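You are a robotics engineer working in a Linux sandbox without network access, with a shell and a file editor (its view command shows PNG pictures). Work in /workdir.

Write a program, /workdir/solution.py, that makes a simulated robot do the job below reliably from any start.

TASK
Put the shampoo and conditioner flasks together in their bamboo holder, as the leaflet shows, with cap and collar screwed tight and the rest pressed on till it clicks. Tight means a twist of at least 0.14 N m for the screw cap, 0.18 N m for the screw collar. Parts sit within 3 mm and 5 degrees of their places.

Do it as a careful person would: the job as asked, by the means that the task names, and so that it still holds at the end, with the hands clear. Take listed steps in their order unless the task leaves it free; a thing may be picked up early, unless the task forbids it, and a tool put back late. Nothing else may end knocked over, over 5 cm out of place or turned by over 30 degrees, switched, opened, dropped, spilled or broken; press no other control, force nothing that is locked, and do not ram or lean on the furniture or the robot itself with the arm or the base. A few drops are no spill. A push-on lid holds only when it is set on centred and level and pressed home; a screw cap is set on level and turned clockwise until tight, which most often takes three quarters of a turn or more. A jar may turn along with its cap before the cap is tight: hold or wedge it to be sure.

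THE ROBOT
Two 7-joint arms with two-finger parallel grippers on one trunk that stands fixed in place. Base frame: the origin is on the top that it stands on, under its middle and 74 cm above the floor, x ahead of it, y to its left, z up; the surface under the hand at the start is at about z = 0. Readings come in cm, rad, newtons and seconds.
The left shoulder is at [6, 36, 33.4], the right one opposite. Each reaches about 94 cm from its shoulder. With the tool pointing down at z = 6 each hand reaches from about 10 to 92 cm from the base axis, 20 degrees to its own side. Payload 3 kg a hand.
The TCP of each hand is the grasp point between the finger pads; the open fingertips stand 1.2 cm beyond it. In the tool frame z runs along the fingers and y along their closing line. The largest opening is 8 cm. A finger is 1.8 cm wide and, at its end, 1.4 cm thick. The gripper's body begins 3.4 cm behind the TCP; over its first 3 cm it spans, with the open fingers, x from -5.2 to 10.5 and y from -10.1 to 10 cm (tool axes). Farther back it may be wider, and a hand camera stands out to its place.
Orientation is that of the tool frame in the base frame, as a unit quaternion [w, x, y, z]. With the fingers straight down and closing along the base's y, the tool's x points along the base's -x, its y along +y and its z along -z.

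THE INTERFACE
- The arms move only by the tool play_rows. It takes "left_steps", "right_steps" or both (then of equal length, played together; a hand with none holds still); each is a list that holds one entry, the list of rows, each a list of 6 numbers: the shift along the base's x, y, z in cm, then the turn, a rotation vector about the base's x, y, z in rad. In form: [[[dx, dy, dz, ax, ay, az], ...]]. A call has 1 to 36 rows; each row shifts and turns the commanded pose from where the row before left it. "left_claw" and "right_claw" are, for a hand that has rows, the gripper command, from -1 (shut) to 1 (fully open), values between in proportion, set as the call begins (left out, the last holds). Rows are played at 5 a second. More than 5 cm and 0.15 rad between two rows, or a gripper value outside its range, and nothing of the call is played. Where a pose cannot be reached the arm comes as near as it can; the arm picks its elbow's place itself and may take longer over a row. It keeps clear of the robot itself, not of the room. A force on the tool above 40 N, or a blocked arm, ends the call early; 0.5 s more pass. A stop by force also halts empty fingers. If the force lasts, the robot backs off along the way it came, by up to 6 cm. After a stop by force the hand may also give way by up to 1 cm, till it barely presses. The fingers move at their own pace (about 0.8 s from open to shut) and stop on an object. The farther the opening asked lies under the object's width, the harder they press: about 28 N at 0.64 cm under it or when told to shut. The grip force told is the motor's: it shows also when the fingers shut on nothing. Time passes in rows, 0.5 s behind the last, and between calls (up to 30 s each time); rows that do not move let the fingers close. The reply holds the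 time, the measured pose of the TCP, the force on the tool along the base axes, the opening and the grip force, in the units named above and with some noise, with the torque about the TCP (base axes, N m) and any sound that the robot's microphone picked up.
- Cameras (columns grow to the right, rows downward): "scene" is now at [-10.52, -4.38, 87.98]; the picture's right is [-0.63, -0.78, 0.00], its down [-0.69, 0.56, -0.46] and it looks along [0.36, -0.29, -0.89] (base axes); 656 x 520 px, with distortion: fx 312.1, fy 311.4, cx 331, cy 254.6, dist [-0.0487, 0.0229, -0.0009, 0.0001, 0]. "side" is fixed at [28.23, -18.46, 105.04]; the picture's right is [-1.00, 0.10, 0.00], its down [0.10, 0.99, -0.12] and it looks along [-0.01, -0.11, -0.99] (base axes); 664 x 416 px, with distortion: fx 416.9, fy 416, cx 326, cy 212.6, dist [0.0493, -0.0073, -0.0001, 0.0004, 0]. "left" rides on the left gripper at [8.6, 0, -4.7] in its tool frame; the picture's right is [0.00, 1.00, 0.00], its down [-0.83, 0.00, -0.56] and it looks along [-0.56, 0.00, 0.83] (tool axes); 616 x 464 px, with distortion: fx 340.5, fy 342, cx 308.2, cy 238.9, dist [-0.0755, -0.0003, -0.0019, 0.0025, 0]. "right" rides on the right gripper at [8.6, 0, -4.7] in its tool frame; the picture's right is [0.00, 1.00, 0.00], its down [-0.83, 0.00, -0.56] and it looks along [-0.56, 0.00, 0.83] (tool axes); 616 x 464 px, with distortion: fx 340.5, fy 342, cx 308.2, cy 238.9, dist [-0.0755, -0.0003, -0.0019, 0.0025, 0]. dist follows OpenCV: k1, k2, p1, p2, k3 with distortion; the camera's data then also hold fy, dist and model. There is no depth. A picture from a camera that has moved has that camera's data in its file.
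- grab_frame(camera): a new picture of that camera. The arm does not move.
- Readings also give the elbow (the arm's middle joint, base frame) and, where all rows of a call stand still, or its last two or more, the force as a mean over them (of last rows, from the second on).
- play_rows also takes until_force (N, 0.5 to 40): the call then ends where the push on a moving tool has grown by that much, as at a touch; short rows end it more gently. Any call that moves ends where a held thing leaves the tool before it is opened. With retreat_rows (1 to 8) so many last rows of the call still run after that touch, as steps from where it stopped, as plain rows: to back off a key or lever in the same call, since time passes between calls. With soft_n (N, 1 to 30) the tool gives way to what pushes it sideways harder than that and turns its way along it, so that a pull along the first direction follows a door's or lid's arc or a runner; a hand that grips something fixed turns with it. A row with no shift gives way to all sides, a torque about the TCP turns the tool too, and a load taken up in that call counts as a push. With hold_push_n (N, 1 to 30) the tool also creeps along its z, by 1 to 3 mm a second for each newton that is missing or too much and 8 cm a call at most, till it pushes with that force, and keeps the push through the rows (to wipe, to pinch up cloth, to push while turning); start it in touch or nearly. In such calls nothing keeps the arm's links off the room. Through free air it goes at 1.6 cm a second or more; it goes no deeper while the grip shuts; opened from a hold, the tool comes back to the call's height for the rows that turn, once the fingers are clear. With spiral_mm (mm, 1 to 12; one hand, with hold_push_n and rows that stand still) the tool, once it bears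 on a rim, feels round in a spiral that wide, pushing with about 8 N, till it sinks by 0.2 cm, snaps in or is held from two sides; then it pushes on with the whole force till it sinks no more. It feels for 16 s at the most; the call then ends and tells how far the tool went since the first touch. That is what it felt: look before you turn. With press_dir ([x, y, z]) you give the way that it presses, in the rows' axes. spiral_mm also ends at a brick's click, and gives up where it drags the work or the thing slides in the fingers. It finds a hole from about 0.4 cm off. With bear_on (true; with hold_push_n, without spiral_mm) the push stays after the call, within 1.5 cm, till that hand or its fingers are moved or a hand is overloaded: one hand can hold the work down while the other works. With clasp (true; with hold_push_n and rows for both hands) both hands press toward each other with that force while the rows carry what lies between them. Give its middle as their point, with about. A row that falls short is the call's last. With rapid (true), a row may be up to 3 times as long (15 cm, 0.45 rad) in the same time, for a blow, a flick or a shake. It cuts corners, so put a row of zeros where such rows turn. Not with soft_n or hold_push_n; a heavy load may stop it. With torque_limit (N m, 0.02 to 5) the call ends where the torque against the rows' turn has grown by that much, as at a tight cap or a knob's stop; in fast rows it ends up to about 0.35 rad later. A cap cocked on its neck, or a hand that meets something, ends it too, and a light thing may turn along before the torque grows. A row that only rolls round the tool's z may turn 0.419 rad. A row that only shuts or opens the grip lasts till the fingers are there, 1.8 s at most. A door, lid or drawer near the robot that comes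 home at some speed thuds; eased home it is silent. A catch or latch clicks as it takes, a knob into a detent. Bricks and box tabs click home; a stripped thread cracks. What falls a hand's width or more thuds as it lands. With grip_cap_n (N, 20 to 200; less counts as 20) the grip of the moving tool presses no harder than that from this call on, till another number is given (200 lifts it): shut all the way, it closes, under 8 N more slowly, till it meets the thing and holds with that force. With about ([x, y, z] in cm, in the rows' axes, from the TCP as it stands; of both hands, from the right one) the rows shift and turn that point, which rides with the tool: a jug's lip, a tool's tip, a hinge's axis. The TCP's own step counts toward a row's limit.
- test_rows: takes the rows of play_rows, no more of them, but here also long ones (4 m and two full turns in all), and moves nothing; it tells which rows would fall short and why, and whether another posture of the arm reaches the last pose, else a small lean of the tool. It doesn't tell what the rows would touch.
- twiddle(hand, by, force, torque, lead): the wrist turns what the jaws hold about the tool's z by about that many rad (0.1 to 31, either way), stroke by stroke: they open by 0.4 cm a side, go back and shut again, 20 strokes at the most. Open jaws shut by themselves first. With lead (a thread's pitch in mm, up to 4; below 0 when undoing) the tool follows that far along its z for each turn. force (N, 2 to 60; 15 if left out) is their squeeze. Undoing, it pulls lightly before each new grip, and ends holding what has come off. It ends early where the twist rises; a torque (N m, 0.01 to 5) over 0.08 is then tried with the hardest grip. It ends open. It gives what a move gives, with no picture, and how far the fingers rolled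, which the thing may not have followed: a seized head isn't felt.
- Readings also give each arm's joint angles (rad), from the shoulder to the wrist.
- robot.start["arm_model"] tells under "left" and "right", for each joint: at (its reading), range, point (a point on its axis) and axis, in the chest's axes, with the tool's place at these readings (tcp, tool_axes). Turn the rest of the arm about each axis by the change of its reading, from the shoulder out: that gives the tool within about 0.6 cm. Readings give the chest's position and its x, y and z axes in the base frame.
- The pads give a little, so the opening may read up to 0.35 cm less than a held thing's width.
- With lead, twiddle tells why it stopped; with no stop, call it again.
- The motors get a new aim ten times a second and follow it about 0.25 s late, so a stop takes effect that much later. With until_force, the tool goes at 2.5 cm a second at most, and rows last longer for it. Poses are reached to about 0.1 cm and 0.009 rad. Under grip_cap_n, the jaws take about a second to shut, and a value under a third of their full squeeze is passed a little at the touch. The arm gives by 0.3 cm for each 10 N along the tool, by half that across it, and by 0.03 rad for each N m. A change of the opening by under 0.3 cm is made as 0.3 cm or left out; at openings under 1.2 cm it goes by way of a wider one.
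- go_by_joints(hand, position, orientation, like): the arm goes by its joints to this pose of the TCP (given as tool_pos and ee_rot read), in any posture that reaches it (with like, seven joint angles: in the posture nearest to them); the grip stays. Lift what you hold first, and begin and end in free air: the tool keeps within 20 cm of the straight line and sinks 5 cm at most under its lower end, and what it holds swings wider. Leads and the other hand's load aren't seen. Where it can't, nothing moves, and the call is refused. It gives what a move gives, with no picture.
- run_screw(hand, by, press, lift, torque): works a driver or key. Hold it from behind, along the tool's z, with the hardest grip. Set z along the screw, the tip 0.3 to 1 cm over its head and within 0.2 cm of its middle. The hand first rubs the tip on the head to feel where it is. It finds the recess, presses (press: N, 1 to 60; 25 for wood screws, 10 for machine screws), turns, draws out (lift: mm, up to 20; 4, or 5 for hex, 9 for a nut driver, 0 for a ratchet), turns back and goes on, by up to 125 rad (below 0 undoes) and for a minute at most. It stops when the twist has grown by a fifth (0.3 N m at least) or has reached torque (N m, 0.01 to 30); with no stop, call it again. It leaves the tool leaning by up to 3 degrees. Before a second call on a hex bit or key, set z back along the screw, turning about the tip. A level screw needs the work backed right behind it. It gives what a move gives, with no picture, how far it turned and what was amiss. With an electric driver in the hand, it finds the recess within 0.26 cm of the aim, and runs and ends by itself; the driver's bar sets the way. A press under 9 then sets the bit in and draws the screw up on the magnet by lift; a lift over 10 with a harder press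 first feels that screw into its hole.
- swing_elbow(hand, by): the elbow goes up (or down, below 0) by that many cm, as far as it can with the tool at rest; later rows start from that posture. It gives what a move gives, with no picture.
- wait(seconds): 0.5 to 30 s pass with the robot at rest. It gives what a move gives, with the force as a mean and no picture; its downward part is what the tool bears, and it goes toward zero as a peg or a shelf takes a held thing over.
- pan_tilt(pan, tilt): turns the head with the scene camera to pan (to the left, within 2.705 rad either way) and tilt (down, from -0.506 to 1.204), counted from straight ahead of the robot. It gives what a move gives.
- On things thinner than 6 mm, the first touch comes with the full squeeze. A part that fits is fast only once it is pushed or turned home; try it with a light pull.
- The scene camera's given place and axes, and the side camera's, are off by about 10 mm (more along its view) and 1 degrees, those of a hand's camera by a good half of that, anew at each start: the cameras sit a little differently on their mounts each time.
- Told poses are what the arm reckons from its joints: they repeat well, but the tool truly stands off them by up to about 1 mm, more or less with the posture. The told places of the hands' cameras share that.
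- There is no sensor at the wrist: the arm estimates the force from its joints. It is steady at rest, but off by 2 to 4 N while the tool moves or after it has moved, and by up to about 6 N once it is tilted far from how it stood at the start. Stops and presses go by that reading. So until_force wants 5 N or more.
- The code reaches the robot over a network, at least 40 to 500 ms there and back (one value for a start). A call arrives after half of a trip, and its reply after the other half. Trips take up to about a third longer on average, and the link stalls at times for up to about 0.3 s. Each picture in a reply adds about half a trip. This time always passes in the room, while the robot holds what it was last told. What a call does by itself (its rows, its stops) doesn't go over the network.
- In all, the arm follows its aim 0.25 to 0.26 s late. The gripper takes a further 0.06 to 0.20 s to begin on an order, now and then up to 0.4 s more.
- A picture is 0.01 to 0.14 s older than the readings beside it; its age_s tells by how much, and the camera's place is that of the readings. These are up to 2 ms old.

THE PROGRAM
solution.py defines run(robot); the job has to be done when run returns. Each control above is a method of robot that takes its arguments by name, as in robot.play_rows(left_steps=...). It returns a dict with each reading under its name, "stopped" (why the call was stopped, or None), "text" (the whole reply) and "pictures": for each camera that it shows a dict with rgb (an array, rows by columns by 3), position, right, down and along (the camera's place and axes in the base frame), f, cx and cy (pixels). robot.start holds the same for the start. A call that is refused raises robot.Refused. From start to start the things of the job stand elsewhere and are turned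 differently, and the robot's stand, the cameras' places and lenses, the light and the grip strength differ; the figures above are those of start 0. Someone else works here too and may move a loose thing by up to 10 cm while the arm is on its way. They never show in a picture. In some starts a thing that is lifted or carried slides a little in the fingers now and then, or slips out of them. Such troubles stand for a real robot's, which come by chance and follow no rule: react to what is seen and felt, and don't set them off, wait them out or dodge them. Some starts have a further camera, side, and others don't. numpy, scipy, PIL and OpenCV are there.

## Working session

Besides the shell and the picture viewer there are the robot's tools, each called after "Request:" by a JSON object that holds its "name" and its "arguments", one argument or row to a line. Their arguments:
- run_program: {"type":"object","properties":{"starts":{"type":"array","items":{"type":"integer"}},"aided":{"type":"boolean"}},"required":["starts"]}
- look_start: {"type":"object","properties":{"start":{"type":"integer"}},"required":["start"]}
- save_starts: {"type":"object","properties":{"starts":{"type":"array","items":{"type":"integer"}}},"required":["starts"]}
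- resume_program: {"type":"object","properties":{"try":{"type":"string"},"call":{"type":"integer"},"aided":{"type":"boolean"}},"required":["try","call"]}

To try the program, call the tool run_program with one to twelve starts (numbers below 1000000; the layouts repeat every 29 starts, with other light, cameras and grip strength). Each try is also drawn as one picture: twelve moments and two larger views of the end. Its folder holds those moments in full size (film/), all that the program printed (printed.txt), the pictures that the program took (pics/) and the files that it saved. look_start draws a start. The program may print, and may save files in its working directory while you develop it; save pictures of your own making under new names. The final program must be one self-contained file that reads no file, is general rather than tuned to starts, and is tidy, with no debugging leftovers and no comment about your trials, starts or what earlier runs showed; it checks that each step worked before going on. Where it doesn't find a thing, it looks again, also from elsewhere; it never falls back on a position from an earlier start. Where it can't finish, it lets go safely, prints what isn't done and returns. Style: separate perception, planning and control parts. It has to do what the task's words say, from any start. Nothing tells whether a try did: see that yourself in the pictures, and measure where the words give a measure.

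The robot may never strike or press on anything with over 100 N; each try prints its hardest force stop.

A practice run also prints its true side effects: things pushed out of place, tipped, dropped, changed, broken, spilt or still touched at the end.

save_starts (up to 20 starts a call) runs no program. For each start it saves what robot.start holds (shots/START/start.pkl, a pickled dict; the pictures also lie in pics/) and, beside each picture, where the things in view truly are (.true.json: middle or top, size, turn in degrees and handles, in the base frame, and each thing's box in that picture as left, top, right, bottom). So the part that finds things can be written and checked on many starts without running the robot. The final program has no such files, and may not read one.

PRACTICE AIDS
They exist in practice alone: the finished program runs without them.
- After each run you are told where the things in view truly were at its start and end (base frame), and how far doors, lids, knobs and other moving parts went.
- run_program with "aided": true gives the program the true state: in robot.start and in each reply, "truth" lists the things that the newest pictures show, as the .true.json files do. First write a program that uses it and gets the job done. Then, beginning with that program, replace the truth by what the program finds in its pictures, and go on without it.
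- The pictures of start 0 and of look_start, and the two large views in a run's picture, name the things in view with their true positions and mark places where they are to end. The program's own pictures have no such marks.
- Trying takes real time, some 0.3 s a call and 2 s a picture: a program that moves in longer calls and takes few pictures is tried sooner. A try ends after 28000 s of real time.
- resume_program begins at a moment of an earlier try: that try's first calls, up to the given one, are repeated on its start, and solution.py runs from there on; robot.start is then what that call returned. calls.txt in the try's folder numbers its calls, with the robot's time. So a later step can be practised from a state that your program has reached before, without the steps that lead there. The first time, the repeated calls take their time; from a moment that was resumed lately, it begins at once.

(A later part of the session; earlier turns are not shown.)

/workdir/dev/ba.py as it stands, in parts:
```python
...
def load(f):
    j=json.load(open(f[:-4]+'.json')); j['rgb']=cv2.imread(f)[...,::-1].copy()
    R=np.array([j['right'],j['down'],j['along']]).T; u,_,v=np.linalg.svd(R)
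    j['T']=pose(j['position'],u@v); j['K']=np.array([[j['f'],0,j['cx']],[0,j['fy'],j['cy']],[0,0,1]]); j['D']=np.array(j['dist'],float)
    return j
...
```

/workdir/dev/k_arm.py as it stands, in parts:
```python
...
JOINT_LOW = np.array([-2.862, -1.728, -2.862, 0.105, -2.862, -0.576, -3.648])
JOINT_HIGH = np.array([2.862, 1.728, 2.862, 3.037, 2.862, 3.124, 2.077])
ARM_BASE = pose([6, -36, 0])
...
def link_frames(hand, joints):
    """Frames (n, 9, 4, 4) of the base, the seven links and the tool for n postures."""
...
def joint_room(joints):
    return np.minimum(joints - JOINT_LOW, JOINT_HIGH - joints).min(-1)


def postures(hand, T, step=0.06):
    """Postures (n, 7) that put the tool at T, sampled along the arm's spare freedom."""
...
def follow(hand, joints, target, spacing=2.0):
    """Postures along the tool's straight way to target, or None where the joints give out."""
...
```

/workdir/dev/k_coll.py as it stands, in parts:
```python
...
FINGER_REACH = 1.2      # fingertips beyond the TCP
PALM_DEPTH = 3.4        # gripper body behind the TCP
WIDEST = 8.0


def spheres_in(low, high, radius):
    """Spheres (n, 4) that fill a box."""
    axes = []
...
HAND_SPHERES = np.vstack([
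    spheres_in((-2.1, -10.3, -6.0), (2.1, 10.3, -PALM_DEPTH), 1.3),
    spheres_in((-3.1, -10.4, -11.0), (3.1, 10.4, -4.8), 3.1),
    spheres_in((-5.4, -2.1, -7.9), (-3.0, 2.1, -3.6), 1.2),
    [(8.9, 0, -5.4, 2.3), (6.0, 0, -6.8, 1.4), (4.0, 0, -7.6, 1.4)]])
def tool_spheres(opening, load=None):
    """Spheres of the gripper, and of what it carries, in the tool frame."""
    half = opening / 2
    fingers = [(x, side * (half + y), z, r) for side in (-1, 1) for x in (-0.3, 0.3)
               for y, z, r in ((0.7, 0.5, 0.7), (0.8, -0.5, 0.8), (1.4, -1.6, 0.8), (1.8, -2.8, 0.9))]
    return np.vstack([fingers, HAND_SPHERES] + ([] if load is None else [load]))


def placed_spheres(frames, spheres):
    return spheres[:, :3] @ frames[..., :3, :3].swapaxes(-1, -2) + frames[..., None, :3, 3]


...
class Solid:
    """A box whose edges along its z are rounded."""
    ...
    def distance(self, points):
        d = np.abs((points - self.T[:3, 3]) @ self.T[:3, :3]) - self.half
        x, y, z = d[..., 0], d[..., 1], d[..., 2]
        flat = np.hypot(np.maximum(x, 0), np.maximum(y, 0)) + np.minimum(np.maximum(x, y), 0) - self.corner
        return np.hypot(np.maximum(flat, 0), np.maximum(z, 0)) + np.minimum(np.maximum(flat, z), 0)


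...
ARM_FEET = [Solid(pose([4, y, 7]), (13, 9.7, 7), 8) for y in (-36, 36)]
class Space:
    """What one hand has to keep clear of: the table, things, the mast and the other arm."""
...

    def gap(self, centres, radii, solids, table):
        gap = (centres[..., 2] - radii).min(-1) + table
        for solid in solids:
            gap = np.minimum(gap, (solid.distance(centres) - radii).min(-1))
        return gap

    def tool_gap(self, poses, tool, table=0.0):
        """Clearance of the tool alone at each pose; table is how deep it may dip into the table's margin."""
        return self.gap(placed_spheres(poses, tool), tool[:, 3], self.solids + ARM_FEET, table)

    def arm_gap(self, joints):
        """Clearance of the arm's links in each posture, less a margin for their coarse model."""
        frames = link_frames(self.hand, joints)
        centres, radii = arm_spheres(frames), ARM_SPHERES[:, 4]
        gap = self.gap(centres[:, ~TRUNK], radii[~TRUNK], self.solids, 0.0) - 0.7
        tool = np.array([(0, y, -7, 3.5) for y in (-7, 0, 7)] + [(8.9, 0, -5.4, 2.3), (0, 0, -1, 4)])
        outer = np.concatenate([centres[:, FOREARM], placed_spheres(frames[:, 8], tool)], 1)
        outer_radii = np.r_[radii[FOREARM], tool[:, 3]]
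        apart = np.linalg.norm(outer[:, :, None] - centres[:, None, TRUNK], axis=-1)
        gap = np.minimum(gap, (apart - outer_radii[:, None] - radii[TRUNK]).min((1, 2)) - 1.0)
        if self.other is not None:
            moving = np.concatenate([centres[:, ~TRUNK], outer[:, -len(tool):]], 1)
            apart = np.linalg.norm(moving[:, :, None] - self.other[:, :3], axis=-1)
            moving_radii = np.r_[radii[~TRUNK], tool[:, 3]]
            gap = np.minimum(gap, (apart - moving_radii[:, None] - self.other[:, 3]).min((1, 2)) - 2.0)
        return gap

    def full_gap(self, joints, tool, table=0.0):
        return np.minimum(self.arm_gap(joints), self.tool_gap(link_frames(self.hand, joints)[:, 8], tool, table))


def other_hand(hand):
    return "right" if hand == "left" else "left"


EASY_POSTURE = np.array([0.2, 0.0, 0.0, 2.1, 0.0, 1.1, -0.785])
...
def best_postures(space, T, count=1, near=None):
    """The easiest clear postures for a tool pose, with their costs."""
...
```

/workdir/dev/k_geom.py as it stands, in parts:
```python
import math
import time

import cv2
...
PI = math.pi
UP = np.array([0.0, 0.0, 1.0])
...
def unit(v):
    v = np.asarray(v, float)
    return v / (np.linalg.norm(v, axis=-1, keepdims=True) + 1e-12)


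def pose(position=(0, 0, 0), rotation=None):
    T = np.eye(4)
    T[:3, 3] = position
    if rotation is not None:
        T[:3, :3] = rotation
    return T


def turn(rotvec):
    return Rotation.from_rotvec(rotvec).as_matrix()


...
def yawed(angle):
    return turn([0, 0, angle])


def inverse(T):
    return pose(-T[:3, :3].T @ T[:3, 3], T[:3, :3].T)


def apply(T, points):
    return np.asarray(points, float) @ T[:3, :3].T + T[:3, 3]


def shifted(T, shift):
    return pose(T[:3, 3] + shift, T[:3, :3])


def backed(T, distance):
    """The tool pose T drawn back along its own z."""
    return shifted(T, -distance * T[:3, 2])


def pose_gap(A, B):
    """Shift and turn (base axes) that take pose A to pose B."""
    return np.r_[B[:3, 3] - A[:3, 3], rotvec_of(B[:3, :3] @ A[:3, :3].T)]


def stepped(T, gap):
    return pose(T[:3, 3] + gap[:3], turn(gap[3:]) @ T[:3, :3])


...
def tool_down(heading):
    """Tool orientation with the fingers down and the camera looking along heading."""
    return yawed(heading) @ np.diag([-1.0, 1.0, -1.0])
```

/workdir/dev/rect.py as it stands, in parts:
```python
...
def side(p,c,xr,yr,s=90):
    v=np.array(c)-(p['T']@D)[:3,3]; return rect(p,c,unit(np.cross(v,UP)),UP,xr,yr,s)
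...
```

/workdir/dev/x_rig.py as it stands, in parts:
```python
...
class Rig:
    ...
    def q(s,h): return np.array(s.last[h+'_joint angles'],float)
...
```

View /tmp/m1.png

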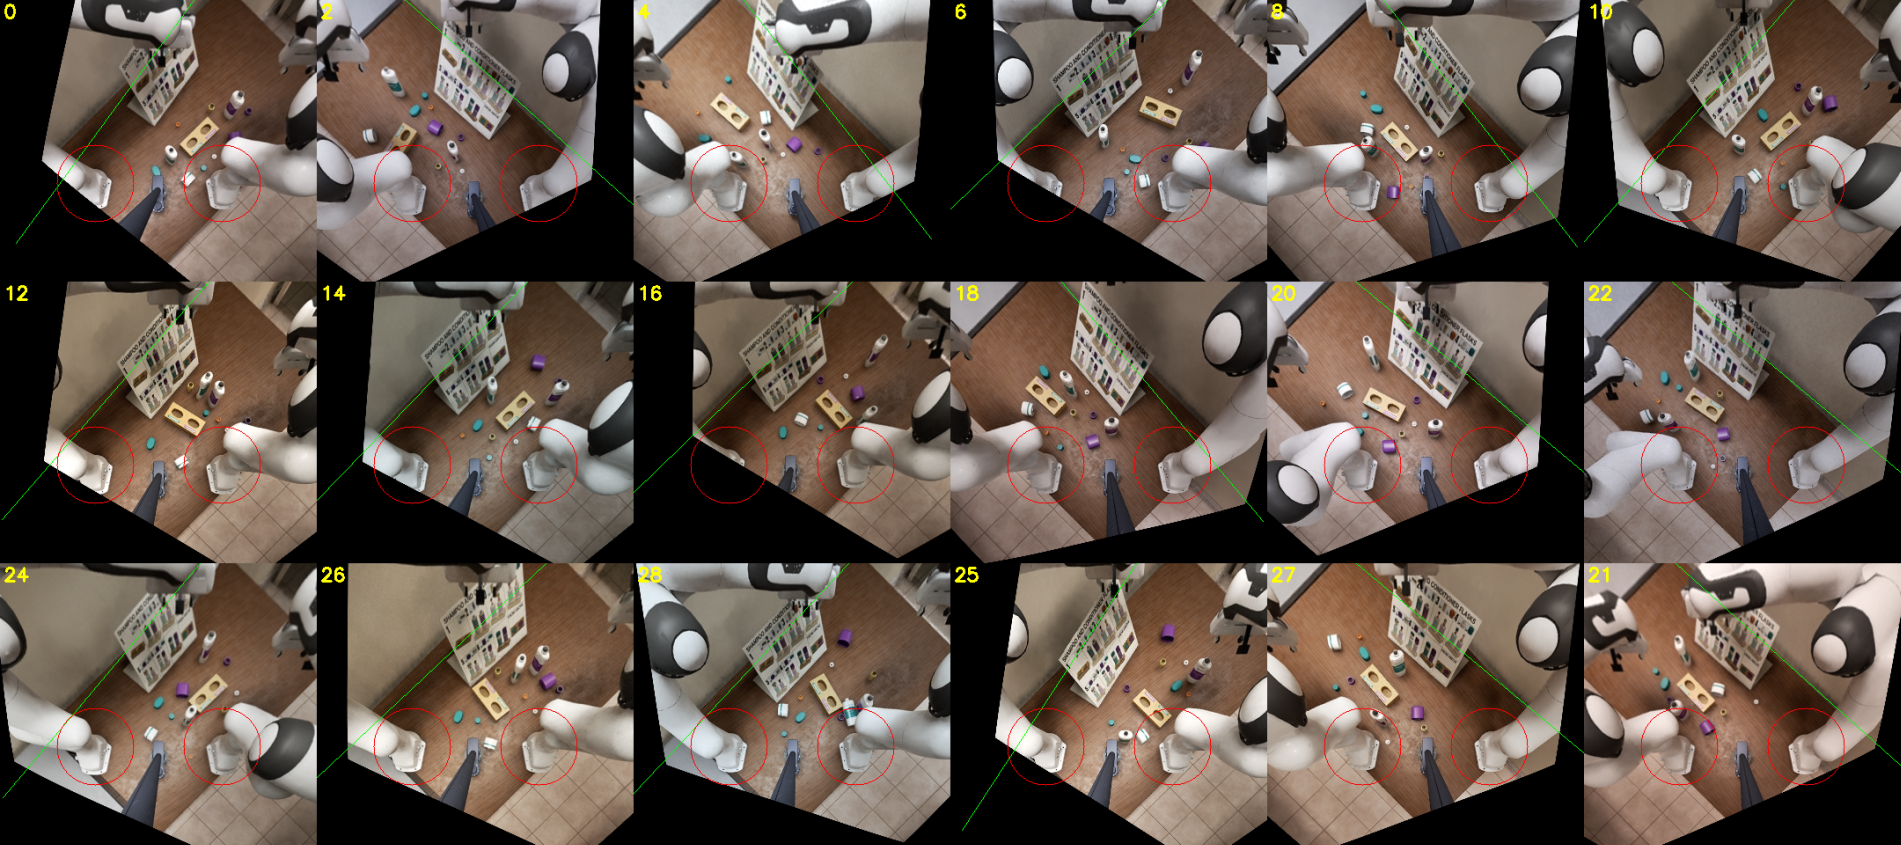

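```bash
cd /workdir; cat > dev/k_parts.py <<'E'


# --------------------------------------------------------------------------
# The kit: shapes, and the leaflet's steps. A thing's origin is the middle of
# its foot, z runs up its axis and x along its longer side.
# --------------------------------------------------------------------------

WHITE, TEAL, PURPLE, ORANGE, YELLOW, BAMBOO, WOOD, OTHER = range(8)
OVAL_POWER = 2.5


class Shape:
    """A round or oval body: rings (z, half length, half width, colour above) up its outside, and its bores."""

    def __init__(self, rings, top_bore=None, foot_bore=None, label_gap=0.0):
        self.rings = np.array(rings, float)
        self.top_bore, self.foot_bore, self.label_gap = top_bore, foot_bore, label_gap
        self.height = self.rings[-1, 0]
        self.length, self.width = 2 * self.rings[:, 1].max(), 2 * self.rings[:, 2].max()
        self.round = self.length == self.width


def round_shape(colour, rings, top_bore=None, foot_bore=None):
    bores = [bore and (bore[0], bore[0], bore[1]) for bore in (top_bore, foot_bore)]
    return Shape([(z, radius, radius, colour) for z, radius in rings], *bores)


def flask_shape(colour, neck, bore):
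    return Shape([(0, 2.9, 1.65, WHITE), (0.25, 3.1, 1.85, WHITE), (3.4, 3.18, 1.91, colour), (9.0, 3.31, 2.03, WHITE),
                  (12.7, 3.4, 2.1, WHITE), (12.7, 3.2, 1.93, WHITE), (13.3, 3.2, 1.93, WHITE),
                  (13.7, neck, neck, WHITE), (15.1, neck, neck, WHITE)], (bore, bore, 3.0), label_gap=0.55)


def top_shape(colour, height):
    return Shape([(0, 3.4, 2.1, colour), (height - 0.4, 3.4, 2.1, colour), (height - 0.12, 3.28, 1.98, colour),
                  (height, 3.0, 1.7, colour)], foot_bore=(3.22, 1.93, height - 0.4))


HOLDER, LEAFLET, SHAMPOO, CONDITIONER = "flask holder", "leaflet", "shampoo flask", "conditioner flask"
HOLDER_SIZE = np.array([21.0, 9.0, 4.2])
LEAFLET_SIZE = (42.0, 29.7)
LEAFLET_SHEET = pose([0, -9.65, 0], turn([-0.47, 0, 0]))     # the sheet rises along z from its lower edge

SHAPES = {
    SHAMPOO: flask_shape(TEAL, 1.2, 0.98),
    CONDITIONER: flask_shape(PURPLE, 1.55, 1.33),
    "neck plug": round_shape(ORANGE, [(0, 0.95), (0.85, 0.95), (0.85, 1.15), (1.7, 1.15)], (0.83, 1.4)),
    "inner vial": round_shape(YELLOW, [(0, 1.27), (3.6, 1.27), (3.6, 1.53), (3.8, 1.53), (3.8, 1.25), (4.7, 1.25)],
                              (1.05, 4.4)),
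    "screw cap": round_shape(TEAL, [(0, 1.47), (2.3, 1.47)], None, (1.25, 2.1)),
    "nozzle insert": round_shape(WHITE, [(0, 1.0), (0.55, 1.0), (0.55, 1.27), (0.8, 1.27), (0.8, 0.63), (2.0, 0.63)]),
    "screw collar": round_shape(PURPLE, [(0, 1.83), (1.57, 1.83), (1.7, 1.72)], (1.3, 0.3), (1.6, 1.4)),
    "oval compartment": Shape([(0, 3.4, 2.1, WHITE), (3.1, 3.4, 2.1, TEAL), (3.8, 3.4, 2.1, WHITE),
                               (4.05, 3.4, 2.1, WHITE), (4.05, 3.2, 1.93, WHITE), (5.15, 3.2, 1.93, WHITE),
                               (5.15, 0.65, 0.65, WHITE), (5.4, 0.65, 0.65, WHITE)], foot_bore=(3.22, 1.93, 3.8)),
    "tall flask top": top_shape(PURPLE, 6.4),
    "short flask top": top_shape(TEAL, 2.4),
}

# base and seat: where the part ends; grip: height of the TCP on it; twist: torque to screw it with
Step = namedtuple("Step", "name base seat fixing grip twist", defaults=(None,))
STEPS = [
    Step(SHAMPOO, HOLDER, (-5.2, 0.45, 1.3), "set", 12.2),
    Step(CONDITIONER, HOLDER, (5.2, 0.45, 1.3), "set", 12.2),
    Step("neck plug", SHAMPOO, (0, 0, 14.2), "press", 2.15),
    Step("inner vial", CONDITIONER, (0, 0, 11.5), "press", 5.15),
    Step("screw cap", SHAMPOO, (0, 0, 13.9), "screw", 2.0, 0.20),
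    Step("nozzle insert", CONDITIONER, (0, 0, 15.6), "press", 2.1),
    Step("screw collar", CONDITIONER, (0, 0, 13.9), "screw", 1.6, 0.25),
    Step("oval compartment", SHAMPOO, (0, 0, 12.75), "press", 2.8),
    Step("tall flask top", CONDITIONER, (0, 0, 12.75), "press", 4.2),
    Step("short flask top", SHAMPOO, (0, 0, 16.8), "press", 1.7),
]


def rest_poses(shape):
    """The ways a part can lie on the table, each with the middle of its axis over the origin."""
    z, radius = shape.rings[:, 0], shape.rings[:, 2]
    leans = np.linspace(-0.7, 0.7, 141)
    sag = (np.outer(np.cos(leans), radius) - np.outer(np.sin(leans), z - shape.height / 2)).max(1)
    k = 70
    while 0 < k < 140 and min(sag[k - 1], sag[k + 1]) < sag[k] - 1e-9:
        k += 1 if sag[k + 1] < sag[k - 1] else -1
    middle = pose([0, 0, -shape.height / 2])
    return {"upright": np.eye(4),
            "lying": pose([0, 0, sag[k]], turn([PI / 2 - leans[k], 0, 0])) @ middle,
            "inverted": pose([0, 0, shape.height / 2], turn([PI, 0, 0])) @ middle}


def rest_of(T):
    return "upright" if T[2, 2] > 0.8 else "inverted" if T[2, 2] < -0.8 else "lying"


def likenesses(shape):
    """The turns about its axis after which a part looks the same."""
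    return [pose(rotation=yawed(a)) for a in (np.arange(24) * PI / 12 if shape.round else (0, PI))]


def nearest_likeness(shape, T, wanted):
    """Pose T of a part, turned about its axis to the likeness nearest to the wanted pose."""
    R = T[:3, :3].T @ wanted[:3, :3]
    angle = math.atan2(R[1, 0] - R[0, 1], R[0, 0] + R[1, 1])
    return T @ pose(rotation=yawed(angle if shape.round else PI * round(angle / PI)))


def middle_of(name, T):
    return apply(T, [0, 0, (SHAPES[name].height if name in SHAPES else HOLDER_SIZE[2]) / 2])


class World:
    """What is known of the things: their poses, and which parts sit on which."""

    def __init__(self):
        self.poses, self.bases, self.table_marks = {}, {}, []

    def carried_by(self, name):
        """The parts that move along with a thing."""
        on_it = [part for part, base in self.bases.items() if base == name]
        return on_it + [upper for part in on_it for upper in self.carried_by(part)]

    def put(self, name, T):
        if name in self.poses:
            change = T @ inverse(self.poses[name])
            for part in self.carried_by(name):
                self.poses[part] = change @ self.poses[part]
        self.poses[name] = T
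        self.table_marks.append(T[:2, 3])

    def forget(self, name):
        self.poses.pop(name, None)
        self.bases.pop(name, None)

    def seat(self, step):
        return self.poses[step.base] @ pose(step.seat)

    def stack(self, step):
        """The things that a step's part is put into or over."""
        return [HOLDER] if step.base == HOLDER else [step.base] + self.carried_by(step.base)

    def free_height(self, step):
        """How far above its seat a part is clear of them."""
        tops = [2 * middle_of(name, self.poses[name])[2] - self.poses[name][2, 3]
                for name in self.stack(step) if name != step.name]
        return max(tops) - self.seat(step)[2, 3]
E
cat > dev/k_plan.py <<'E'


# --------------------------------------------------------------------------
# Planning: grasps, views, and which hand takes a part where
# --------------------------------------------------------------------------

APPROACH = 9.0      # a part is looked at from this far before it is grasped
HOVER = 3.0         # gap under a held part while its place is looked at
LIFT = 10.0
READY = {"wall": np.array([1.0, -0.6, 0, 2.2, 0, 1.45, -0.8]), "room": np.array([-0.2, -0.4, 0, 2.1, 0, 1.4, -0.8])}
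PARKED = {"wall": np.array([2.6, -0.5, 0, 2.3, 0, 1.3, -0.8]), "room": np.array([-2.0, -0.3, 0, 2.1, 0, 1.4, -0.8])}

Grasp = namedtuple("Grasp", "tool opening cost fits")       # tool: its pose in the part's frame
Reach = namedtuple("Reach", "cost tool posture")            # posture: where the straight way to the tool pose begins
Transfer = namedtuple("Transfer", "cost hand grasp pick spot")      # spot: a stop on the table, or None


def solids_of(name, T):
    if name == HOLDER:
        return [Solid(T @ pose([0, 0, HOLDER_SIZE[2] / 2]), HOLDER_SIZE / 2)]
    if name == LEAFLET:
        width, height = LEAFLET_SIZE
        return [Solid(T @ LEAFLET_SHEET @ pose([0, 7, height / 2]), (width / 2 + 1, 7.6, height / 2 + 1))]
    shape = SHAPES[name]
    z, a, b = shape.rings[:, :3].T
    shoulder = shape.height if shape.round else z[a > b].max()
    solids = [Solid(T @ pose([0, 0, shoulder / 2]), (a.max(), b.max(), shoulder / 2), 0.9 * b.max())]
    if shoulder < shape.height:
        solids.append(Solid(T @ pose([0, 0, shape.height / 2]), (a[-1], a[-1], shape.height / 2), a[-1]))
    return solids


def load_spheres(name, held):
    shape = SHAPES[name]
    half = np.array([shape.length / 2, shape.width / 2, 0])
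    spheres = spheres_in(-half, half + [0, 0, shape.height], min(shape.width, shape.height) / 2)
    return np.c_[apply(held, spheres[:, :3]), spheres[:, 3] * 1.25]


def grasps_of(step):
    """Grasps from above, and slanted ones for a part that lies or stands hemmed in."""
    shape, found = SHAPES[step.name], []
    solids = solids_of(step.name, np.eye(4))
    for across, span in ((0, shape.width),) + (() if shape.round else ((PI / 2, shape.length),)):
        for degrees in (0, 20, -20, 35, -35, 48, -48, 65, -65, 88, 132, -132):
            pitch = math.radians(degrees)
            height = step.grip if degrees == 0 or not shape.round else 1.7
            if abs(degrees) > 90:
                height = min(shape.height - 1.7, 2.4)
            aside = math.copysign(0.6, degrees) if shape.round and degrees else 0.0
            tool = pose(rotation=yawed(across)) @ pose([aside, 0, height], turn([0, pitch, 0]) @ tool_down(0))
            for back in (0, 0.4, 0.8):
                centres = placed_spheres(backed(tool, back), HAND_SPHERES)
                if min((solid.distance(centres) - HAND_SPHERES[:, 3]).min() for solid in solids) > 0.25:
                    cost = (0.5 + 0.5 * abs(pitch) if degrees else 0) + (0.5 if across else 0) + back
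                    fits = degrees == 0 or (not shape.round and abs(degrees) < 90)
                    found.append(Grasp(backed(tool, back), min(WIDEST, span + 1.5), cost, fits))
                    break
    return sorted(found, key=lambda grasp: grasp.cost)


class Planner:
    """Chooses among hands, grasps and postures, with the idle arm parked."""

    def __init__(self, world):
        self.world = world
        leaflet = world.poses[LEAFLET]
        back = leaflet[:3, 1]
        feet = {hand: link_frames(hand, EASY_POSTURE)[0, 0, :3, 3] for hand in HANDS}
        inner = max(HANDS, key=lambda hand: feet[hand] @ back)
        self.sides = {inner: "wall", other_hand(inner): "room"}
        behind, beside = leaflet[:3, 3] + 13 * back, feet[inner] + 25 * back
        along = unit(behind - beside)
        normal = unit(back - (back @ along) * along)
        self.wall = Solid(pose(behind + 50 * normal, np.c_[along, normal, UP]), (300, 50, 300))
        self.anchors = [foot[:2] for foot in feet.values()] + list(apply(leaflet, [(-21, -9, 0), (21, -9, 0)])[:, :2])

    def parked(self, hand):
        return PARKED[self.sides[hand]]

    def ready(self, hand):
        return READY[self.sides[hand]]

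    def space(self, hand, without=(), other_joints=None):
        solids = [solid for name, T in self.world.poses.items() if name not in without for solid in solids_of(name, T)]
        return Space(hand, solids + [self.wall], self.parked(other_hand(hand)) if other_joints is None else other_joints)

    def reach(self, space, choices, tool, ways, near=None, bound=np.inf):
        """The easiest of some tool poses. ways(T) gives the poses that straight moves lead from or to."""
        best = None
        for T in choices:
            if abs(T[2, 1]) > 0.25 or T[2, 2] > 0.1:
                continue
            ends = ways(T)
            swept = np.array([T] + [stepped(T, pose_gap(T, end) * share) for end in ends for share in (.2, .45, .7, 1)])
            gap = space.tool_gap(swept, tool).min()
            if gap < 0.35:
                continue
            for cost, joints in best_postures(space, T, 2, near):
                cost += 0.8 * max(0, 2 - gap)
                if cost >= (bound if best is None else best.cost):
                    break
                paths = [follow(space.hand, joints, end) for end in ends]
                if all(path is not None and space.arm_gap(path).min() > 0.3 for path in paths):
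                    best = Reach(cost, T, paths[0][-1])
                    break
        return best

    def pick(self, hand, name, grasp, T, bound=np.inf):
        choices = [T @ like @ grasp.tool for like in likenesses(SHAPES[name])]
        return self.reach(self.space(hand, [name]), choices, tool_spheres(grasp.opening),
                          lambda tool: [backed(tool, APPROACH), shifted(tool, LIFT * UP)], bound=bound)

    def set_down(self, hand, name, grasp, spot):
        choices = [spot @ like @ grasp.tool for like in likenesses(SHAPES[name])]
        return self.reach(self.space(hand, [name]), choices, tool_spheres(grasp.opening),
                          lambda tool: [shifted(tool, 6 * UP), backed(tool, APPROACH)])

    def place(self, hand, step, grasp):
        seat, rise = self.world.seat(step), self.world.free_height(step) + HOVER
        choices = [seat @ like @ grasp.tool for like in likenesses(SHAPES[step.name])]

        def ways(tool):
            strokes = [tool @ pose(rotation=yawed(a)) for a in (-1.3, 1.3)] if step.fixing == "screw" else []
            return [shifted(tool, rise * UP), backed(tool, APPROACH)] + strokes

        without = [step.name] + ([] if step.base == HOLDER else self.world.stack(step))
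        return self.reach(self.space(hand, without), choices, tool_spheres(grasp.opening), ways)

    def press(self, hand, step, near=None):
        """The pose in which the shut fingertips touch the top of a seated part."""
        top = self.world.seat(step) @ pose([0, 0, SHAPES[step.name].height + FINGER_REACH])
        choices = [top @ pose(rotation=tool_down(a)) for a in np.arange(12) * PI / 6]
        return self.reach(self.space(hand, self.world.stack(step) + [step.name]), choices, tool_spheres(0),
                          lambda tool: [backed(tool, APPROACH)], near)

    def direct(self, step, T, active, places):
        """The best way to bring a part from pose T straight to its seat. places keeps what is worked out."""
        best = None
        for hand in sorted(HANDS, key=lambda hand: hand != active):
            for index, grasp in enumerate(grasps_of(step)):
                cost = grasp.cost + (0 if hand == active else 1.2)
                bound = np.inf if best is None else best.cost
                if not grasp.fits or cost >= bound or places.get((hand, index), True) is None:
                    continue
                pick = self.pick(hand, step.name, grasp, T, bound - cost)
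                if pick is None:
                    continue
                if (hand, index) not in places:
                    places[hand, index] = self.place(hand, step, grasp)
                if places[hand, index] is not None and cost + pick.cost + places[hand, index].cost < bound:
                    best = Transfer(cost + pick.cost + places[hand, index].cost, hand, grasp, pick, None)
        return best

    def on_table(self, points):
        """Whether points lie among places where things have been seen to stand."""
        hull = cv2.convexHull(np.array(self.anchors + self.world.table_marks, np.float32))
        return np.array([cv2.pointPolygonTest(hull, (float(x), float(y)), False) > 0 for x, y in points[:, :2]])

    def free_spots(self, name, hands):
        """Bare places on the table that are easy for these hands, the best first."""
        points = np.array([(x, y, 4.0) for x in range(10, 70, 2) for y in range(-60, 61, 2)])
        points = points[self.on_table(points)]
        solids = self.space(hands[0], [name]).solids + ARM_FEET
        room = np.min([solid.distance(points - lower * UP) for solid in solids for lower in (0, 3)], 0)
        room -= max(SHAPES[name].length, SHAPES[name].height) / 2
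        cost = np.maximum(0, 8 - room)
        for hand in hands:
            away = np.linalg.norm((points - link_frames(hand, EASY_POSTURE)[0, 0, :3, 3])[:, :2], axis=1)
            cost += 0.4 * np.maximum(0, np.abs(away - 50) - 12)
        spots = []
        for i in np.argsort(cost):
            if room[i] > 2 and all(np.linalg.norm(points[i, :2] - spot[:2]) > 7 for spot in spots):
                spots.append(points[i] * [1, 1, 0])
        return spots[:4]

    def relay(self, step, T, active, places):
        """The best way to move a part to a spot on the table from which it can be fitted."""
        name, shape, best = step.name, SHAPES[step.name], None
        rests = rest_poses(shape)
        picks = [(pick.cost + grasp.cost + (0 if hand == active else 1.2), hand, grasp, pick)
                 for hand in HANDS for grasp in grasps_of(step) for pick in [self.pick(hand, name, grasp, T)] if pick]
        spots, onward = self.free_spots(name, HANDS), {}
        for cost, hand, grasp, pick in sorted(picks, key=lambda entry: entry[0])[:5]:
            for rest in ("upright", "lying"):
                if rest == "lying" and rest_of(T) == "upright":
                    continue
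                headings = [0] if shape.round and rest == "upright" else np.arange(6 if rest == "upright" else 12)
                options = [(down.cost, (i, rest, k), spot) for i, point in enumerate(spots) for k in headings
                           for spot in [pose(point, yawed(k * PI / 6)) @ rests[rest]]
                           for down in [self.set_down(hand, name, grasp, spot)] if down]
                for down_cost, key, spot in sorted(options, key=lambda entry: entry[0])[:3]:
                    if best is not None and cost + down_cost + 1 > best.cost:
                        break
                    if (hand, key) not in onward:
                        onward[hand, key] = self.direct(step, spot, hand, places)
                    if onward[hand, key] is not None:
                        total = cost + down_cost + onward[hand, key].cost
                    elif rest_of(T) == "inverted":
                        total = cost + down_cost + 20
                    else:
                        continue
                    if best is None or total < best.cost:
                        best = Transfer(total, hand, grasp, pick, spot)
        return best

    def transfer(self, step, active):
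        """How to get a part on its way: straight to its seat if that is easy, else by way of the table."""
        T, places = self.world.poses[step.name], {}
        options = [self.direct(step, T, active, places)]
        if options[0] is None or options[0].cost > 6:
            relay = self.relay(step, T, active, places)
            options.append(relay and relay._replace(cost=relay.cost + 1))
        return min((option for option in options if option), key=lambda option: option.cost, default=None)

    def view(self, hand, target, distance, used=(), near=None, floor=0.0):
        """A posture whose camera looks at a point, from another side than the used tool poses did."""
        space, best = self.space(hand), None
        for pitch in (0.0, 0.3, 0.55):
            for heading in np.arange(12) * PI / 6:
                R = yawed(heading) @ turn([0, pitch, 0]) @ tool_down(0)
                T = pose(target - R @ (CAMERA_PLACE + distance * CAMERA_SIGHT), R)
                if T[2, 3] < floor or space.tool_gap(T[None], tool_spheres(WIDEST))[0] < 3:
                    continue
                sameness = sum(max(0, T[:3, 1] @ other[:3, 1] + 0.6) ** 2 for other in used)
                for cost, joints in best_postures(space, T, 1, near):
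                    cost += 1.5 * sameness + 0.5 * pitch
                    if best is None or cost < best.cost:
                        best = Reach(cost, T, joints)
        return best
E
python3 - <<'E'
import re
s=open('/workdir/dev/k_geom.py').read()
s=s.replace("import math\nimport time\n","import math\nfrom collections import namedtuple\n")
open('/workdir/dev/k_geom.py','w').write(s)
s=open('/workdir/dev/k_coll.py').read()
s=s.replace('''WIDEST = 8.0
''','''WIDEST = 8.0
FINGER_SPHERES = 16
CAMERA_PLACE = np.array([8.6, 0, -4.7])
CAMERA_SIGHT = unit([-0.56, 0, 0.83])
''')
s=s.replace('''    def gap(self, centres, radii, solids, table):
        gap = (centres[..., 2] - radii).min(-1) + table
        for solid in solids:
            gap = np.minimum(gap, (solid.distance(centres) - radii).min(-1))
        return gap

    def tool_gap(self, poses, tool, table=0.0):
        """Clearance of the tool alone at each pose; table is how deep it may dip into the table's margin."""
        return self.gap(placed_spheres(poses, tool), tool[:, 3], self.solids + ARM_FEET, table)
''','''    @staticmethod
    def gap(centres, radii, solids, fingers=0):
        """Clearance of sets of spheres; the first few, the fingers, may come close to the table."""
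        heights = centres[..., 2] - radii
        heights[..., :fingers] += np.where(heights[..., :fingers] > 0.2, 2.0, 0.0)
        gap = heights.min(-1)
        low, high = centres.reshape(-1, 3).min(0), centres.reshape(-1, 3).max(0)
        for solid in solids:
            if solid.distance((low + high) / 2) < np.linalg.norm(high - low) / 2 + radii.max() + 5:
                gap = np.minimum(gap, (solid.distance(centres) - radii).min(-1))
        return gap

    def tool_gap(self, poses, tool):
        """Clearance of the tool alone at each pose."""
        return self.gap(placed_spheres(poses, tool), tool[:, 3], self.solids + ARM_FEET, FINGER_SPHERES)
''')
s=s.replace("self.solids, 0.0) - 0.7","self.solids) - 0.7")
s=s.replace('''    def full_gap(self, joints, tool, table=0.0):
        return np.minimum(self.arm_gap(joints), self.tool_gap(link_frames(self.hand, joints)[:, 8], tool, table))''','''    def full_gap(self, joints, tool):
        return np.minimum(self.arm_gap(joints), self.tool_gap(link_frames(self.hand, joints)[:, 8], tool))''')
open('/workdir/dev/k_coll.py','w').write(s)
s=open('/workdir/dev/k_arm.py').read()
s=s.replace("2.862, 3.037, 2.862","2.862, 2.95, 2.862")
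open('/workdir/dev/k_arm.py','w').write(s)
E
cat > dev/lib.py <<'E'
import sys,glob,json,pickle,time,os
for m in os.environ.get('MODS','geom parts arm coll plan').split(): exec(compile(open(f'/workdir/dev/k_{m}.py').read(),f'k_{m}.py','exec'))
def true_pose(t):
    n=t['name']; R=yawed(math.radians(t['yaw']))
    if n in(HOLDER,LEAFLET): return pose(t['centre'][:2]+[0],R)
    h=SHAPES[n].height
    if t['tilt']>45: R=R@turn([math.radians(t['tilt']),0,0])
    return pose(t['centre'],R)@pose([0,0,-h/2])
def layout(i):
    th={}
    for k in (i,i+29):
        for f in glob.glob(f'/workdir/shots/{k}/pics/*.true.json'):
            for t in json.load(open(f))['things']: th[t['name']]=t
    return {n:true_pose(t) for n,t in th.items()}
E
cat > dev/feas.py <<'E'
exec(open('/workdir/dev/lib.py').read())
for i in map(int,sys.argv[1:]):
    w=World()
    for n,T in layout(i).items(): w.put(n,T)
    P=Planner(w); active=[h for h in HANDS if P.sides[h]=='room'][0]; out=[]; t0=time.time()
    for st in STEPS:
        for k in range(3):
            tr=P.transfer(st,active)
            if tr is None: out.append(st.name[:9]+':NONE'); break
            active=tr.hand; a=math.degrees(math.atan2(tr.grasp.tool[2,0],-tr.grasp.tool[2,2]))
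            out.append(f"{st.name.split()[0][:3]}{st.name.split()[-1][:3]}:{P.sides[tr.hand][0].upper()}{a:.0f}{'>' if tr.spot is not None else ''}({tr.cost:.1f})")
            if tr.spot is None: break
            w.put(st.name,tr.spot)
        w.put(st.name,w.seat(st)); w.bases[st.name]=st.base
    print(i,f'{time.time()-t0:.0f}s',' '.join(out),flush=True)
E
export OMP_NUM_THREADS=1; (python3 dev/feas.py $(seq 0 14) > /tmp/f1.txt 2>&1 &  python3 dev/feas.py $(seq 15 28) > /tmp/f2.txt 2>&1; wait); cat /tmp/f1.txt /tmp/f2.txt
```

```text
0 11s shafla:W0(1.6) confla:W-20(2.9) necplu:W0(0.2) innvia:W0(0.4) screw cap:NONE nozzle in:NONE scrcol:R0>(4.5) scrcol:W0(1.5) ovacom:W88>(6.9) ovacom:W-65(2.8) taltop:R88>(10.5) taltop:R-65(3.2) shotop:W-20(4.4)
1 10s shafla:W-20(2.2) confla:R48(2.6) necplu:W0(3.3) inner via:NONE scrcap:W-20>(4.5) scrcap:W0(0.7) nozins:W0(0.7) scrcol:W0(0.9) ovacom:R132>(7.5) ovacom:R88(2.2) taltop:R88(3.3) shotop:W0(3.7)
2 20s shafla:R48(1.4) confla:R48(4.2) necplu:W0(2.1) inner via:NONE scrcap:W20>(3.5) scrcap:W0(0.8) nozzle in:NONE screw col:NONE ovacom:R-65(3.8) taltop:R88(3.7) shotop:R35(1.5)
3 9s shafla:R48(1.4) confla:W0(1.5) necplu:R0(6.2) innvia:W-20>(5.7) innvia:W0(0.4) scrcap:R0(5.8) nozins:W0(2.6) scrcol:W0(1.6) ovacom:R132>(10.0) ovacom:W-48(4.7) tall flas:NONE shotop:R35(2.6)
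4 8s shafla:W-35(4.0) confla:W20(2.0) necplu:R0(3.0) innvia:R35>(3.7) innvia:R0(0.6) scrcap:R0(1.9) nozins:R0(1.6) scrcol:R0(0.4) ovacom:R-65(3.1) taltop:R-65(4.1) shotop:R35(2.7)
5 5s shafla:W0(2.4) confla:R65(3.7) neck plug:NONE inner via:NONE scrcap:W0(1.4) nozins:R0(3.0) scrcol:W0(2.8) ovacom:R-65(3.6) taltop:R132>(8.4) taltop:W-48(4.3) shotop:W0(0.4)
6 10s shafla:R0(0.5) confla:R0(1.6) necplu:W0(1.5) innvia:W-20>(3.9) innvia:W0(0.4) scrcap:W0(0.6) nozins:R0(3.7) scrcol:W-20>(5.3) scrcol:W0(0.4) oval comp:NONE taltop:R132>(8.9) taltop:R88(3.3) shotop:W0(1.5)
7 13s shafla:R20(1.0) confla:W0(4.5) necplu:W0(0.8) innvia:W0(0.9) scrcap:W0(0.6) nozins:R35>(4.9) nozins:W0(1.6) scrcol:R20>(4.9) scrcol:W0(1.8) ovacom:W132>(8.9) ovacom:R-65(3.6) taltop:R88(3.0) shotop:W0(5.1)
8 10s shafla:R88(2.0) confla:W20(2.5) necplu:W-20>(5.4) necplu:W0(0.4) innvia:W0(2.3) scrcap:R0>(4.6) scrcap:W0(1.6) nozins:W0(1.4) screw col:NONE ovacom:R-48(3.9) tall flas:NONE shotop:R35(2.3)
9 20s shafla:R35(1.2) confla:R48(2.5) necplu:W0(3.2) innvia:W20>(2.8) innvia:W0(0.2) screw cap:NONE nozins:R35>(4.7) nozins:W0(1.4) scrcol:R0>(4.2) scrcol:W0(1.5) ovacom:W132>(8.3) ovacom:W-65(3.7) taltop:R88>(11.0) taltop:R-65(3.4) shotop:R35(2.3)
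10 20s shafla:R48(2.0) confla:R48(1.6) necplu:W-20>(6.6) necplu:W0(1.0) innvia:R35>(8.5) innvia:W0(2.1) screw cap:NONE nozins:R35>(5.7) nozins:W0(1.8) scrcol:W35>(4.3) scrcol:W0(1.1) ovacom:W65>(7.9) ovacom:W-48(2.9) taltop:R-65(3.9) shotop:W20(2.4)
11 28s shafla:R65(2.4) confla:R88(2.2) neck plug:NONE innvia:R0>(5.7) innvia:W0(4.0) screw cap:NONE nozins:R35>(7.4) nozins:W0(4.1) scrcol:W0(3.8) ovacom:R-48(7.2) taltop:R-65(3.0) shotop:R48(6.2)
12 11s shafla:R35(1.6) confla:W20(2.3) necplu:W0(0.5) innvia:W0(0.4) scrcap:R0(5.7) nozins:W20>(4.3) nozins:W0(0.3) scrcol:R35>(5.8) scrcol:W0(1.5) oval comp:NONE tall flas:NONE shotop:W0(1.4)
13 3s shafla:R48(1.3) confla:R48(2.8) necplu:W0(2.4) innvia:W0(1.6) scrcap:W0(0.6) nozins:W0(0.2) scrcol:W0(1.6) ovacom:R-65(3.9) tall flas:NONE short fla:NONE
14 7s shafla:W0(1.5) confla:W-20(1.5) necplu:W0(1.6) innvia:W0(0.3) scrcap:W20>(3.8) scrcap:W0(0.9) nozins:W0(0.7) scrcol:R0(4.0) ovacom:W88>(9.9) ovacom:W-65(3.9) taltop:R-65(4.1) shotop:W0(1.6)
15 8s shafla:W20(2.1) confla:W0(0.6) necplu:W0(2.4) innvia:W0(0.2) scrcap:W0(2.2) nozins:R20>(4.5) nozins:W0(1.4) screw col:NONE oval comp:NONE taltop:W-65(3.4) short fla:NONE
16 6s shafla:R65(1.8) confla:R35(1.0) necplu:W0(1.6) innvia:R35>(7.1) innvia:W0(1.6) scrcap:W0(0.4) nozins:R0(3.2) scrcol:W0(3.1) ovacom:R88(4.1) taltop:R88(3.9) shotop:W0(2.4)
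17 10s shafla:R35(1.7) confla:R35(1.1) necplu:W0(2.7) innvia:R0(3.0) scrcap:W0(2.6) nozins:R35>(6.0) nozins:W0(1.5) scrcol:R0(4.4) ovacom:R-48(3.2) taltop:R88>(9.7) taltop:R-48(3.3) shotop:W-20(5.1)
18 10s shafla:R48(1.2) confla:R20(0.9) necplu:W-20>(5.7) necplu:W0(0.9) innvia:R0(4.5) screw cap:NONE nozins:R0(0.7) scrcol:R0(1.3) oval comp:NONE taltop:R88(6.7) shotop:R35(2.3)
19 5s shafla:W0(1.5) confla:R48(2.6) necplu:W-20>(6.1) necplu:W0(0.7) innvia:W0(0.6) scrcap:W0(0.5) nozins:W0(1.9) scrcol:W0(0.6) oval comp:NONE taltop:R-65(5.4) shotop:W0(4.2)
20 5s shafla:R35(1.4) confla:R35(2.3) necplu:R0(3.3) innvia:W0(1.4) scrcap:W0(1.2) nozins:W0(0.2) scrcol:W0(0.3) ovacom:R-65(3.4) taltop:R132>(9.7) taltop:R-65(4.1) shotop:R48(5.4)
21 13s shafla:R48(1.2) confla:W-20(3.1) necplu:W20>(5.5) necplu:W0(1.0) innvia:W0(0.3) scrcap:R0(3.9) nozins:W0(2.1) scrcol:R0>(5.9) scrcol:W0(1.6) ovacom:W-65(2.9) tall flas:NONE shotop:R35(3.7)
22 3s shafla:R35(1.6) confla:R-48(4.0) necplu:R0(3.2) innvia:W0(1.5) scrcap:R0(4.0) nozins:W0(4.2) scrcol:W0(1.1) ovacom:R-48(5.0) taltop:R-48(3.0) shotop:R35(2.3)
23 6s shafla:W0(1.4) confla:W-20(2.9) necplu:W0(0.6) innvia:R0(5.0) scrcap:W0(2.5) nozins:R0(4.7) scrcol:W0(1.9) ovacom:R88>(8.2) ovacom:R-48(3.0) taltop:R-48(4.0) short fla:NONE
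24 8s shafla:W0(1.6) confla:W0(0.7) necplu:W0(2.8) innvia:W0(1.7) scrcap:W0(0.3) nozins:R35>(5.1) nozins:W0(1.6) scrcol:R0(4.5) ovacom:R65(3.1) taltop:R-65(3.1) shotop:W0(3.0)
25 13s shafla:W0(3.3) confla:R48(2.4) necplu:R35>(4.0) necplu:W0(1.6) innvia:W0(0.4) scrcap:W0(0.9) nozins:R0>(4.1) nozins:W0(1.6) scrcol:W0(0.8) oval comp:NONE taltop:R88(4.3) shotop:W35(5.1)
26 9s shafla:W0(1.5) confla:W0(0.5) necplu:W0(0.3) innvia:W0(0.3) scrcap:W0(0.7) nozins:W35>(3.9) nozins:W0(1.1) scrcol:R35>(4.8) scrcol:R0(1.1) oval comp:NONE taltop:R65(5.7) shotop:R20(2.4)
27 13s shafla:R35(1.1) confla:R65(3.3) necplu:R0(2.3) innvia:R0>(4.8) innvia:W0(1.4) scrcap:R0(5.1) nozins:W-20>(5.8) nozins:W0(0.2) scrcol:R35>(4.7) scrcol:W0(1.4) ovacom:R-65(3.8) taltop:R-65(3.2) shotop:R35(1.2)
28 11s shampoo f:NONE confla:R88(3.3) necplu:W0(1.4) innvia:R20>(4.6) innvia:W0(1.6) scrcap:W35>(5.3) scrcap:W0(0.2) nozins:W0(1.4) scrcol:W0(2.1) ovacom:R88(5.0) taltop:R88(3.4) shotop:R20(1.4)
```

```bash
cd /workdir; cat > /tmp/d1.py <<'E'
exec(open('/workdir/dev/lib.py').read())
sp=Space('right',[])
for z in (2,17,27):
  print('z',z)
  for r in (14,17,20,22,24,26,28,30,33,36,40,60,70,74,77,80,83):
    best=[(c,q) for a in np.arange(12)*PI/6 for c,q in best_postures(sp,pose([6+r*.8,-36+r*.6,z],tool_down(a))) if sp.tool_gap(pose([6+r*.8,-36+r*.6,z],tool_down(a))[None],tool_spheres(4))[0]>.35]
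    print('  ',r,len(best),*( [np.round(x,2) for x in min(best,key=lambda e:e[0])] if best else []))
E
python3 /tmp/d1.py
```

```text
z 2
   14 0
   17 0
   20 6 3.2 [ 0.38  0.31 -0.02  2.83 -2.44 -0.01 -0.87]
   22 9 2.67 [ 0.51  0.33 -0.12  2.77 -2.41 -0.06 -0.87]
   24 12 2.24 [ 0.64  0.36 -0.21  2.7  -2.42 -0.11 -0.81]
   26 12 1.93 [ 0.55  0.39  0.32  2.67  2.29 -0.16 -0.93]
   28 12 1.79 [ 0.42  0.42  0.44  2.62  2.2  -0.22 -0.87]
   30 12 1.87 [ 0.34  0.47  0.5   2.55  2.22 -0.28 -0.93]
   33 12 1.49 [-0.08  0.37  0.44  2.75 -1.24  0.17 -1.05]
   36 12 1.01 [ 0.03  0.38  0.38  2.7  -1.02  0.16 -0.69]
   40 12 0.48 [ 0.2   0.4   0.29  2.63 -0.7   0.17 -0.93]
   60 12 0.11 [ 0.57  0.67  0.07  1.99 -0.09  0.48 -0.87]
   70 12 0.17 [ 0.64  0.9   0.    1.53 -0.    0.71 -0.93]
   74 12 0.22 [ 0.64  1.03  0.    1.28 -0.    0.83 -0.93]
   77 12 0.28 [ 0.64  1.16  0.    1.04 -0.    0.94 -0.93]
   80 0
   83 0
z 17
   14 0
   17 0
   20 0
   22 0
   24 0
   26 0
   28 0
   30 0
   33 12 2.95 [-0.39 -0.77  1.22  2.86  0.99  0.9  -0.57]
   36 12 1.82 [ 0.49 -0.26  0.17  2.84  0.08  0.55 -0.99]
   40 12 0.77 [ 0.65 -0.14 -0.01  2.72 -0.    0.56 -0.93]
   60 12 0.05 [ 0.64  0.36  0.01  2.03 -0.    0.75 -0.93]
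   70 12 0.1 [ 0.64  0.64  0.    1.57 -0.    0.93 -0.93]
   74 12 0.14 [ 0.64  0.77  0.    1.33 -0.    1.03 -0.93]
   77 12 0.19 [ 0.64  0.9   0.01  1.11 -0.    1.13 -0.93]
   80 12 0.3 [ 0.64  1.11  0.01  0.73 -0.01  1.3  -0.93]
   83 0
z 27
   14 0
   17 0
   20 0
   22 0
   24 0
   26 0
   28 12 3.25 [-0.41 -1.42  0.98  2.86  0.96  1.58 -1.23]
   30 12 2.47 [-0.36 -1.23  0.96  2.82  0.9   1.42 -0.63]
   33 12 1.67 [ 0.45 -0.63  0.21  2.82  0.15  0.94 -1.05]
   36 12 0.96 [ 0.53 -0.51  0.12  2.74  0.07  0.9  -0.99]
   40 12 0.31 [ 0.53 -0.37  0.12  2.63  0.05  0.88 -0.45]
   60 12 0.03 [ 0.63  0.22  0.01  1.95 -0.    0.97 -0.93]
   70 12 0.08 [ 0.64  0.52  0.01  1.49 -0.    1.13 -0.93]
   74 12 0.13 [ 0.64  0.68  0.01  1.23 -0.    1.23 -0.93]
   77 12 0.19 [ 0.64  0.83  0.01  0.97 -0.    1.34 -0.93]
   80 0
   83 0
```

```bash
cd /workdir; cat > /tmp/d1.py <<'E'
exec(open('/workdir/dev/lib.py').read())
JOINT_HIGH[3]=3.037
sp=Space('right',[])
np.set_printoptions(linewidth=200,suppress=True)
for z in (17,23):
  print('z',z)
  for r in (17,20,22,24,26,28,30,32):
    rows=[]
    for a in np.arange(12)*PI/6:
        Q=postures('right',pose([6+r*.8,-36+r*.6,z],tool_down(a)))
        if len(Q): rows+= [(min(joint_room(q),.2)*5+min(g,1),joint_room(q),g,q) for q,g in zip(Q,sp.arm_gap(Q))]
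    rows.sort(key=lambda e:-e[0])
    print('  ',r,len(rows),[(round(a,2),round(g,1),q.round(2).tolist()) for _,a,g,q in rows[:1]])
for i in range(29):
    L=layout(i); s=1 if L[HOLDER][1,3]>0 else -1
    P=apply(L[HOLDER],[STEPS[0].seat,STEPS[1].seat])[:,:2]
    print(i,np.linalg.norm(P-[6,36*s],axis=1).round(1),np.linalg.norm(P-[6,-36*s],axis=1).round(1))
E
python3 /tmp/d1.py
```

```text
z 17
   17 6 [(np.float64(0.0), np.float64(1.2), [0.05, -0.35, 0.46, 2.9, -2.86, -0.58, -0.81])]
   20 11 [(np.float64(0.0), np.float64(4.4), [-1.77, 0.27, 2.53, 2.81, 2.86, -0.57, -0.03])]
   22 0 []
   24 0 []
   26 69 [(np.float64(0.02), np.float64(2.4), [2.77, 1.67, -1.75, 3.01, 1.41, 1.7, -3.39])]
   28 242 [(np.float64(0.08), np.float64(1.2), [2.72, 1.49, -1.77, 2.96, 1.36, 1.53, -1.29])]
   30 538 [(np.float64(0.13), np.float64(1.2), [2.7, 1.25, -1.8, 2.91, 1.27, 1.31, -0.21])]
   32 552 [(np.float64(0.18), np.float64(1.0), [-0.48, -1.12, 1.34, 2.85, 1.22, 1.2, -3.33])]
z 23
   17 0 []
   20 0 []
   22 0 []
   24 96 [(np.float64(0.03), np.float64(3.2), [2.78, 1.69, -2.04, 3.01, 1.12, 1.75, -1.29])]
   26 276 [(np.float64(0.08), np.float64(2.1), [2.72, 1.63, -2.01, 2.95, 1.15, 1.71, 0.27])]
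   28 539 [(np.float64(0.13), np.float64(1.1), [2.69, 1.53, -2.0, 2.9, 1.15, 1.63, -1.29])]
   30 557 [(np.float64(0.19), np.float64(1.7), [-1.33, 1.52, 1.96, 2.85, -1.18, 1.63, -2.13])]
   32 569 [(np.float64(0.21), np.float64(4.6), [-1.5, 1.04, 2.07, 2.83, -0.95, 1.21, 1.35])]
0 [27.2 29.8] [57.7 67.4]
1 [21.6 28.2] [70.8 62.5]
2 [28.1 20.5] [78.1 80.9]
3 [33.4 30.1] [69.7 59.9]
4 [36.2 43. ] [76.5 86.6]
5 [30.  35.9] [62.9 72. ]
6 [43.1 37.1] [71.5 77.5]
7 [37.6 30.1] [71.9 76.5]
8 [31.5 30.7] [61.  51.4]
9 [35.5 30.7] [73.  63.3]
10 [29.7 31.7] [58.2 68.3]
11 [17.1 22. ] [81.7 75.8]
12 [38.9 29.1] [54.3 59.5]
13 [32.1 28.7] [70.3 60.4]
14 [31. 34.] [59.6 69.6]
15 [29.7 28.8] [48.9 58.4]
16 [25.7 35.5] [67.7 64.7]
17 [32.2 36.1] [61.6 71.5]
18 [33.6 40.4] [74.6 84.6]
19 [30.1 33.4] [59.9 69.7]
20 [34.3 33.8] [70.8 60.4]
21 [34.4 30. ] [72.4 62.6]
22 [34.5 36.1] [59.7 70.1]
23 [33.4 31.8] [60.7 51.3]
24 [28.7 33.1] [63.7 73.5]
25 [19.5 29.7] [63.1 58.4]
26 [30.6 40.7] [51.4 49.4]
27 [34.9 30. ] [73.3 63.6]
28 [38.1 27.7] [61.5 62.2]
```

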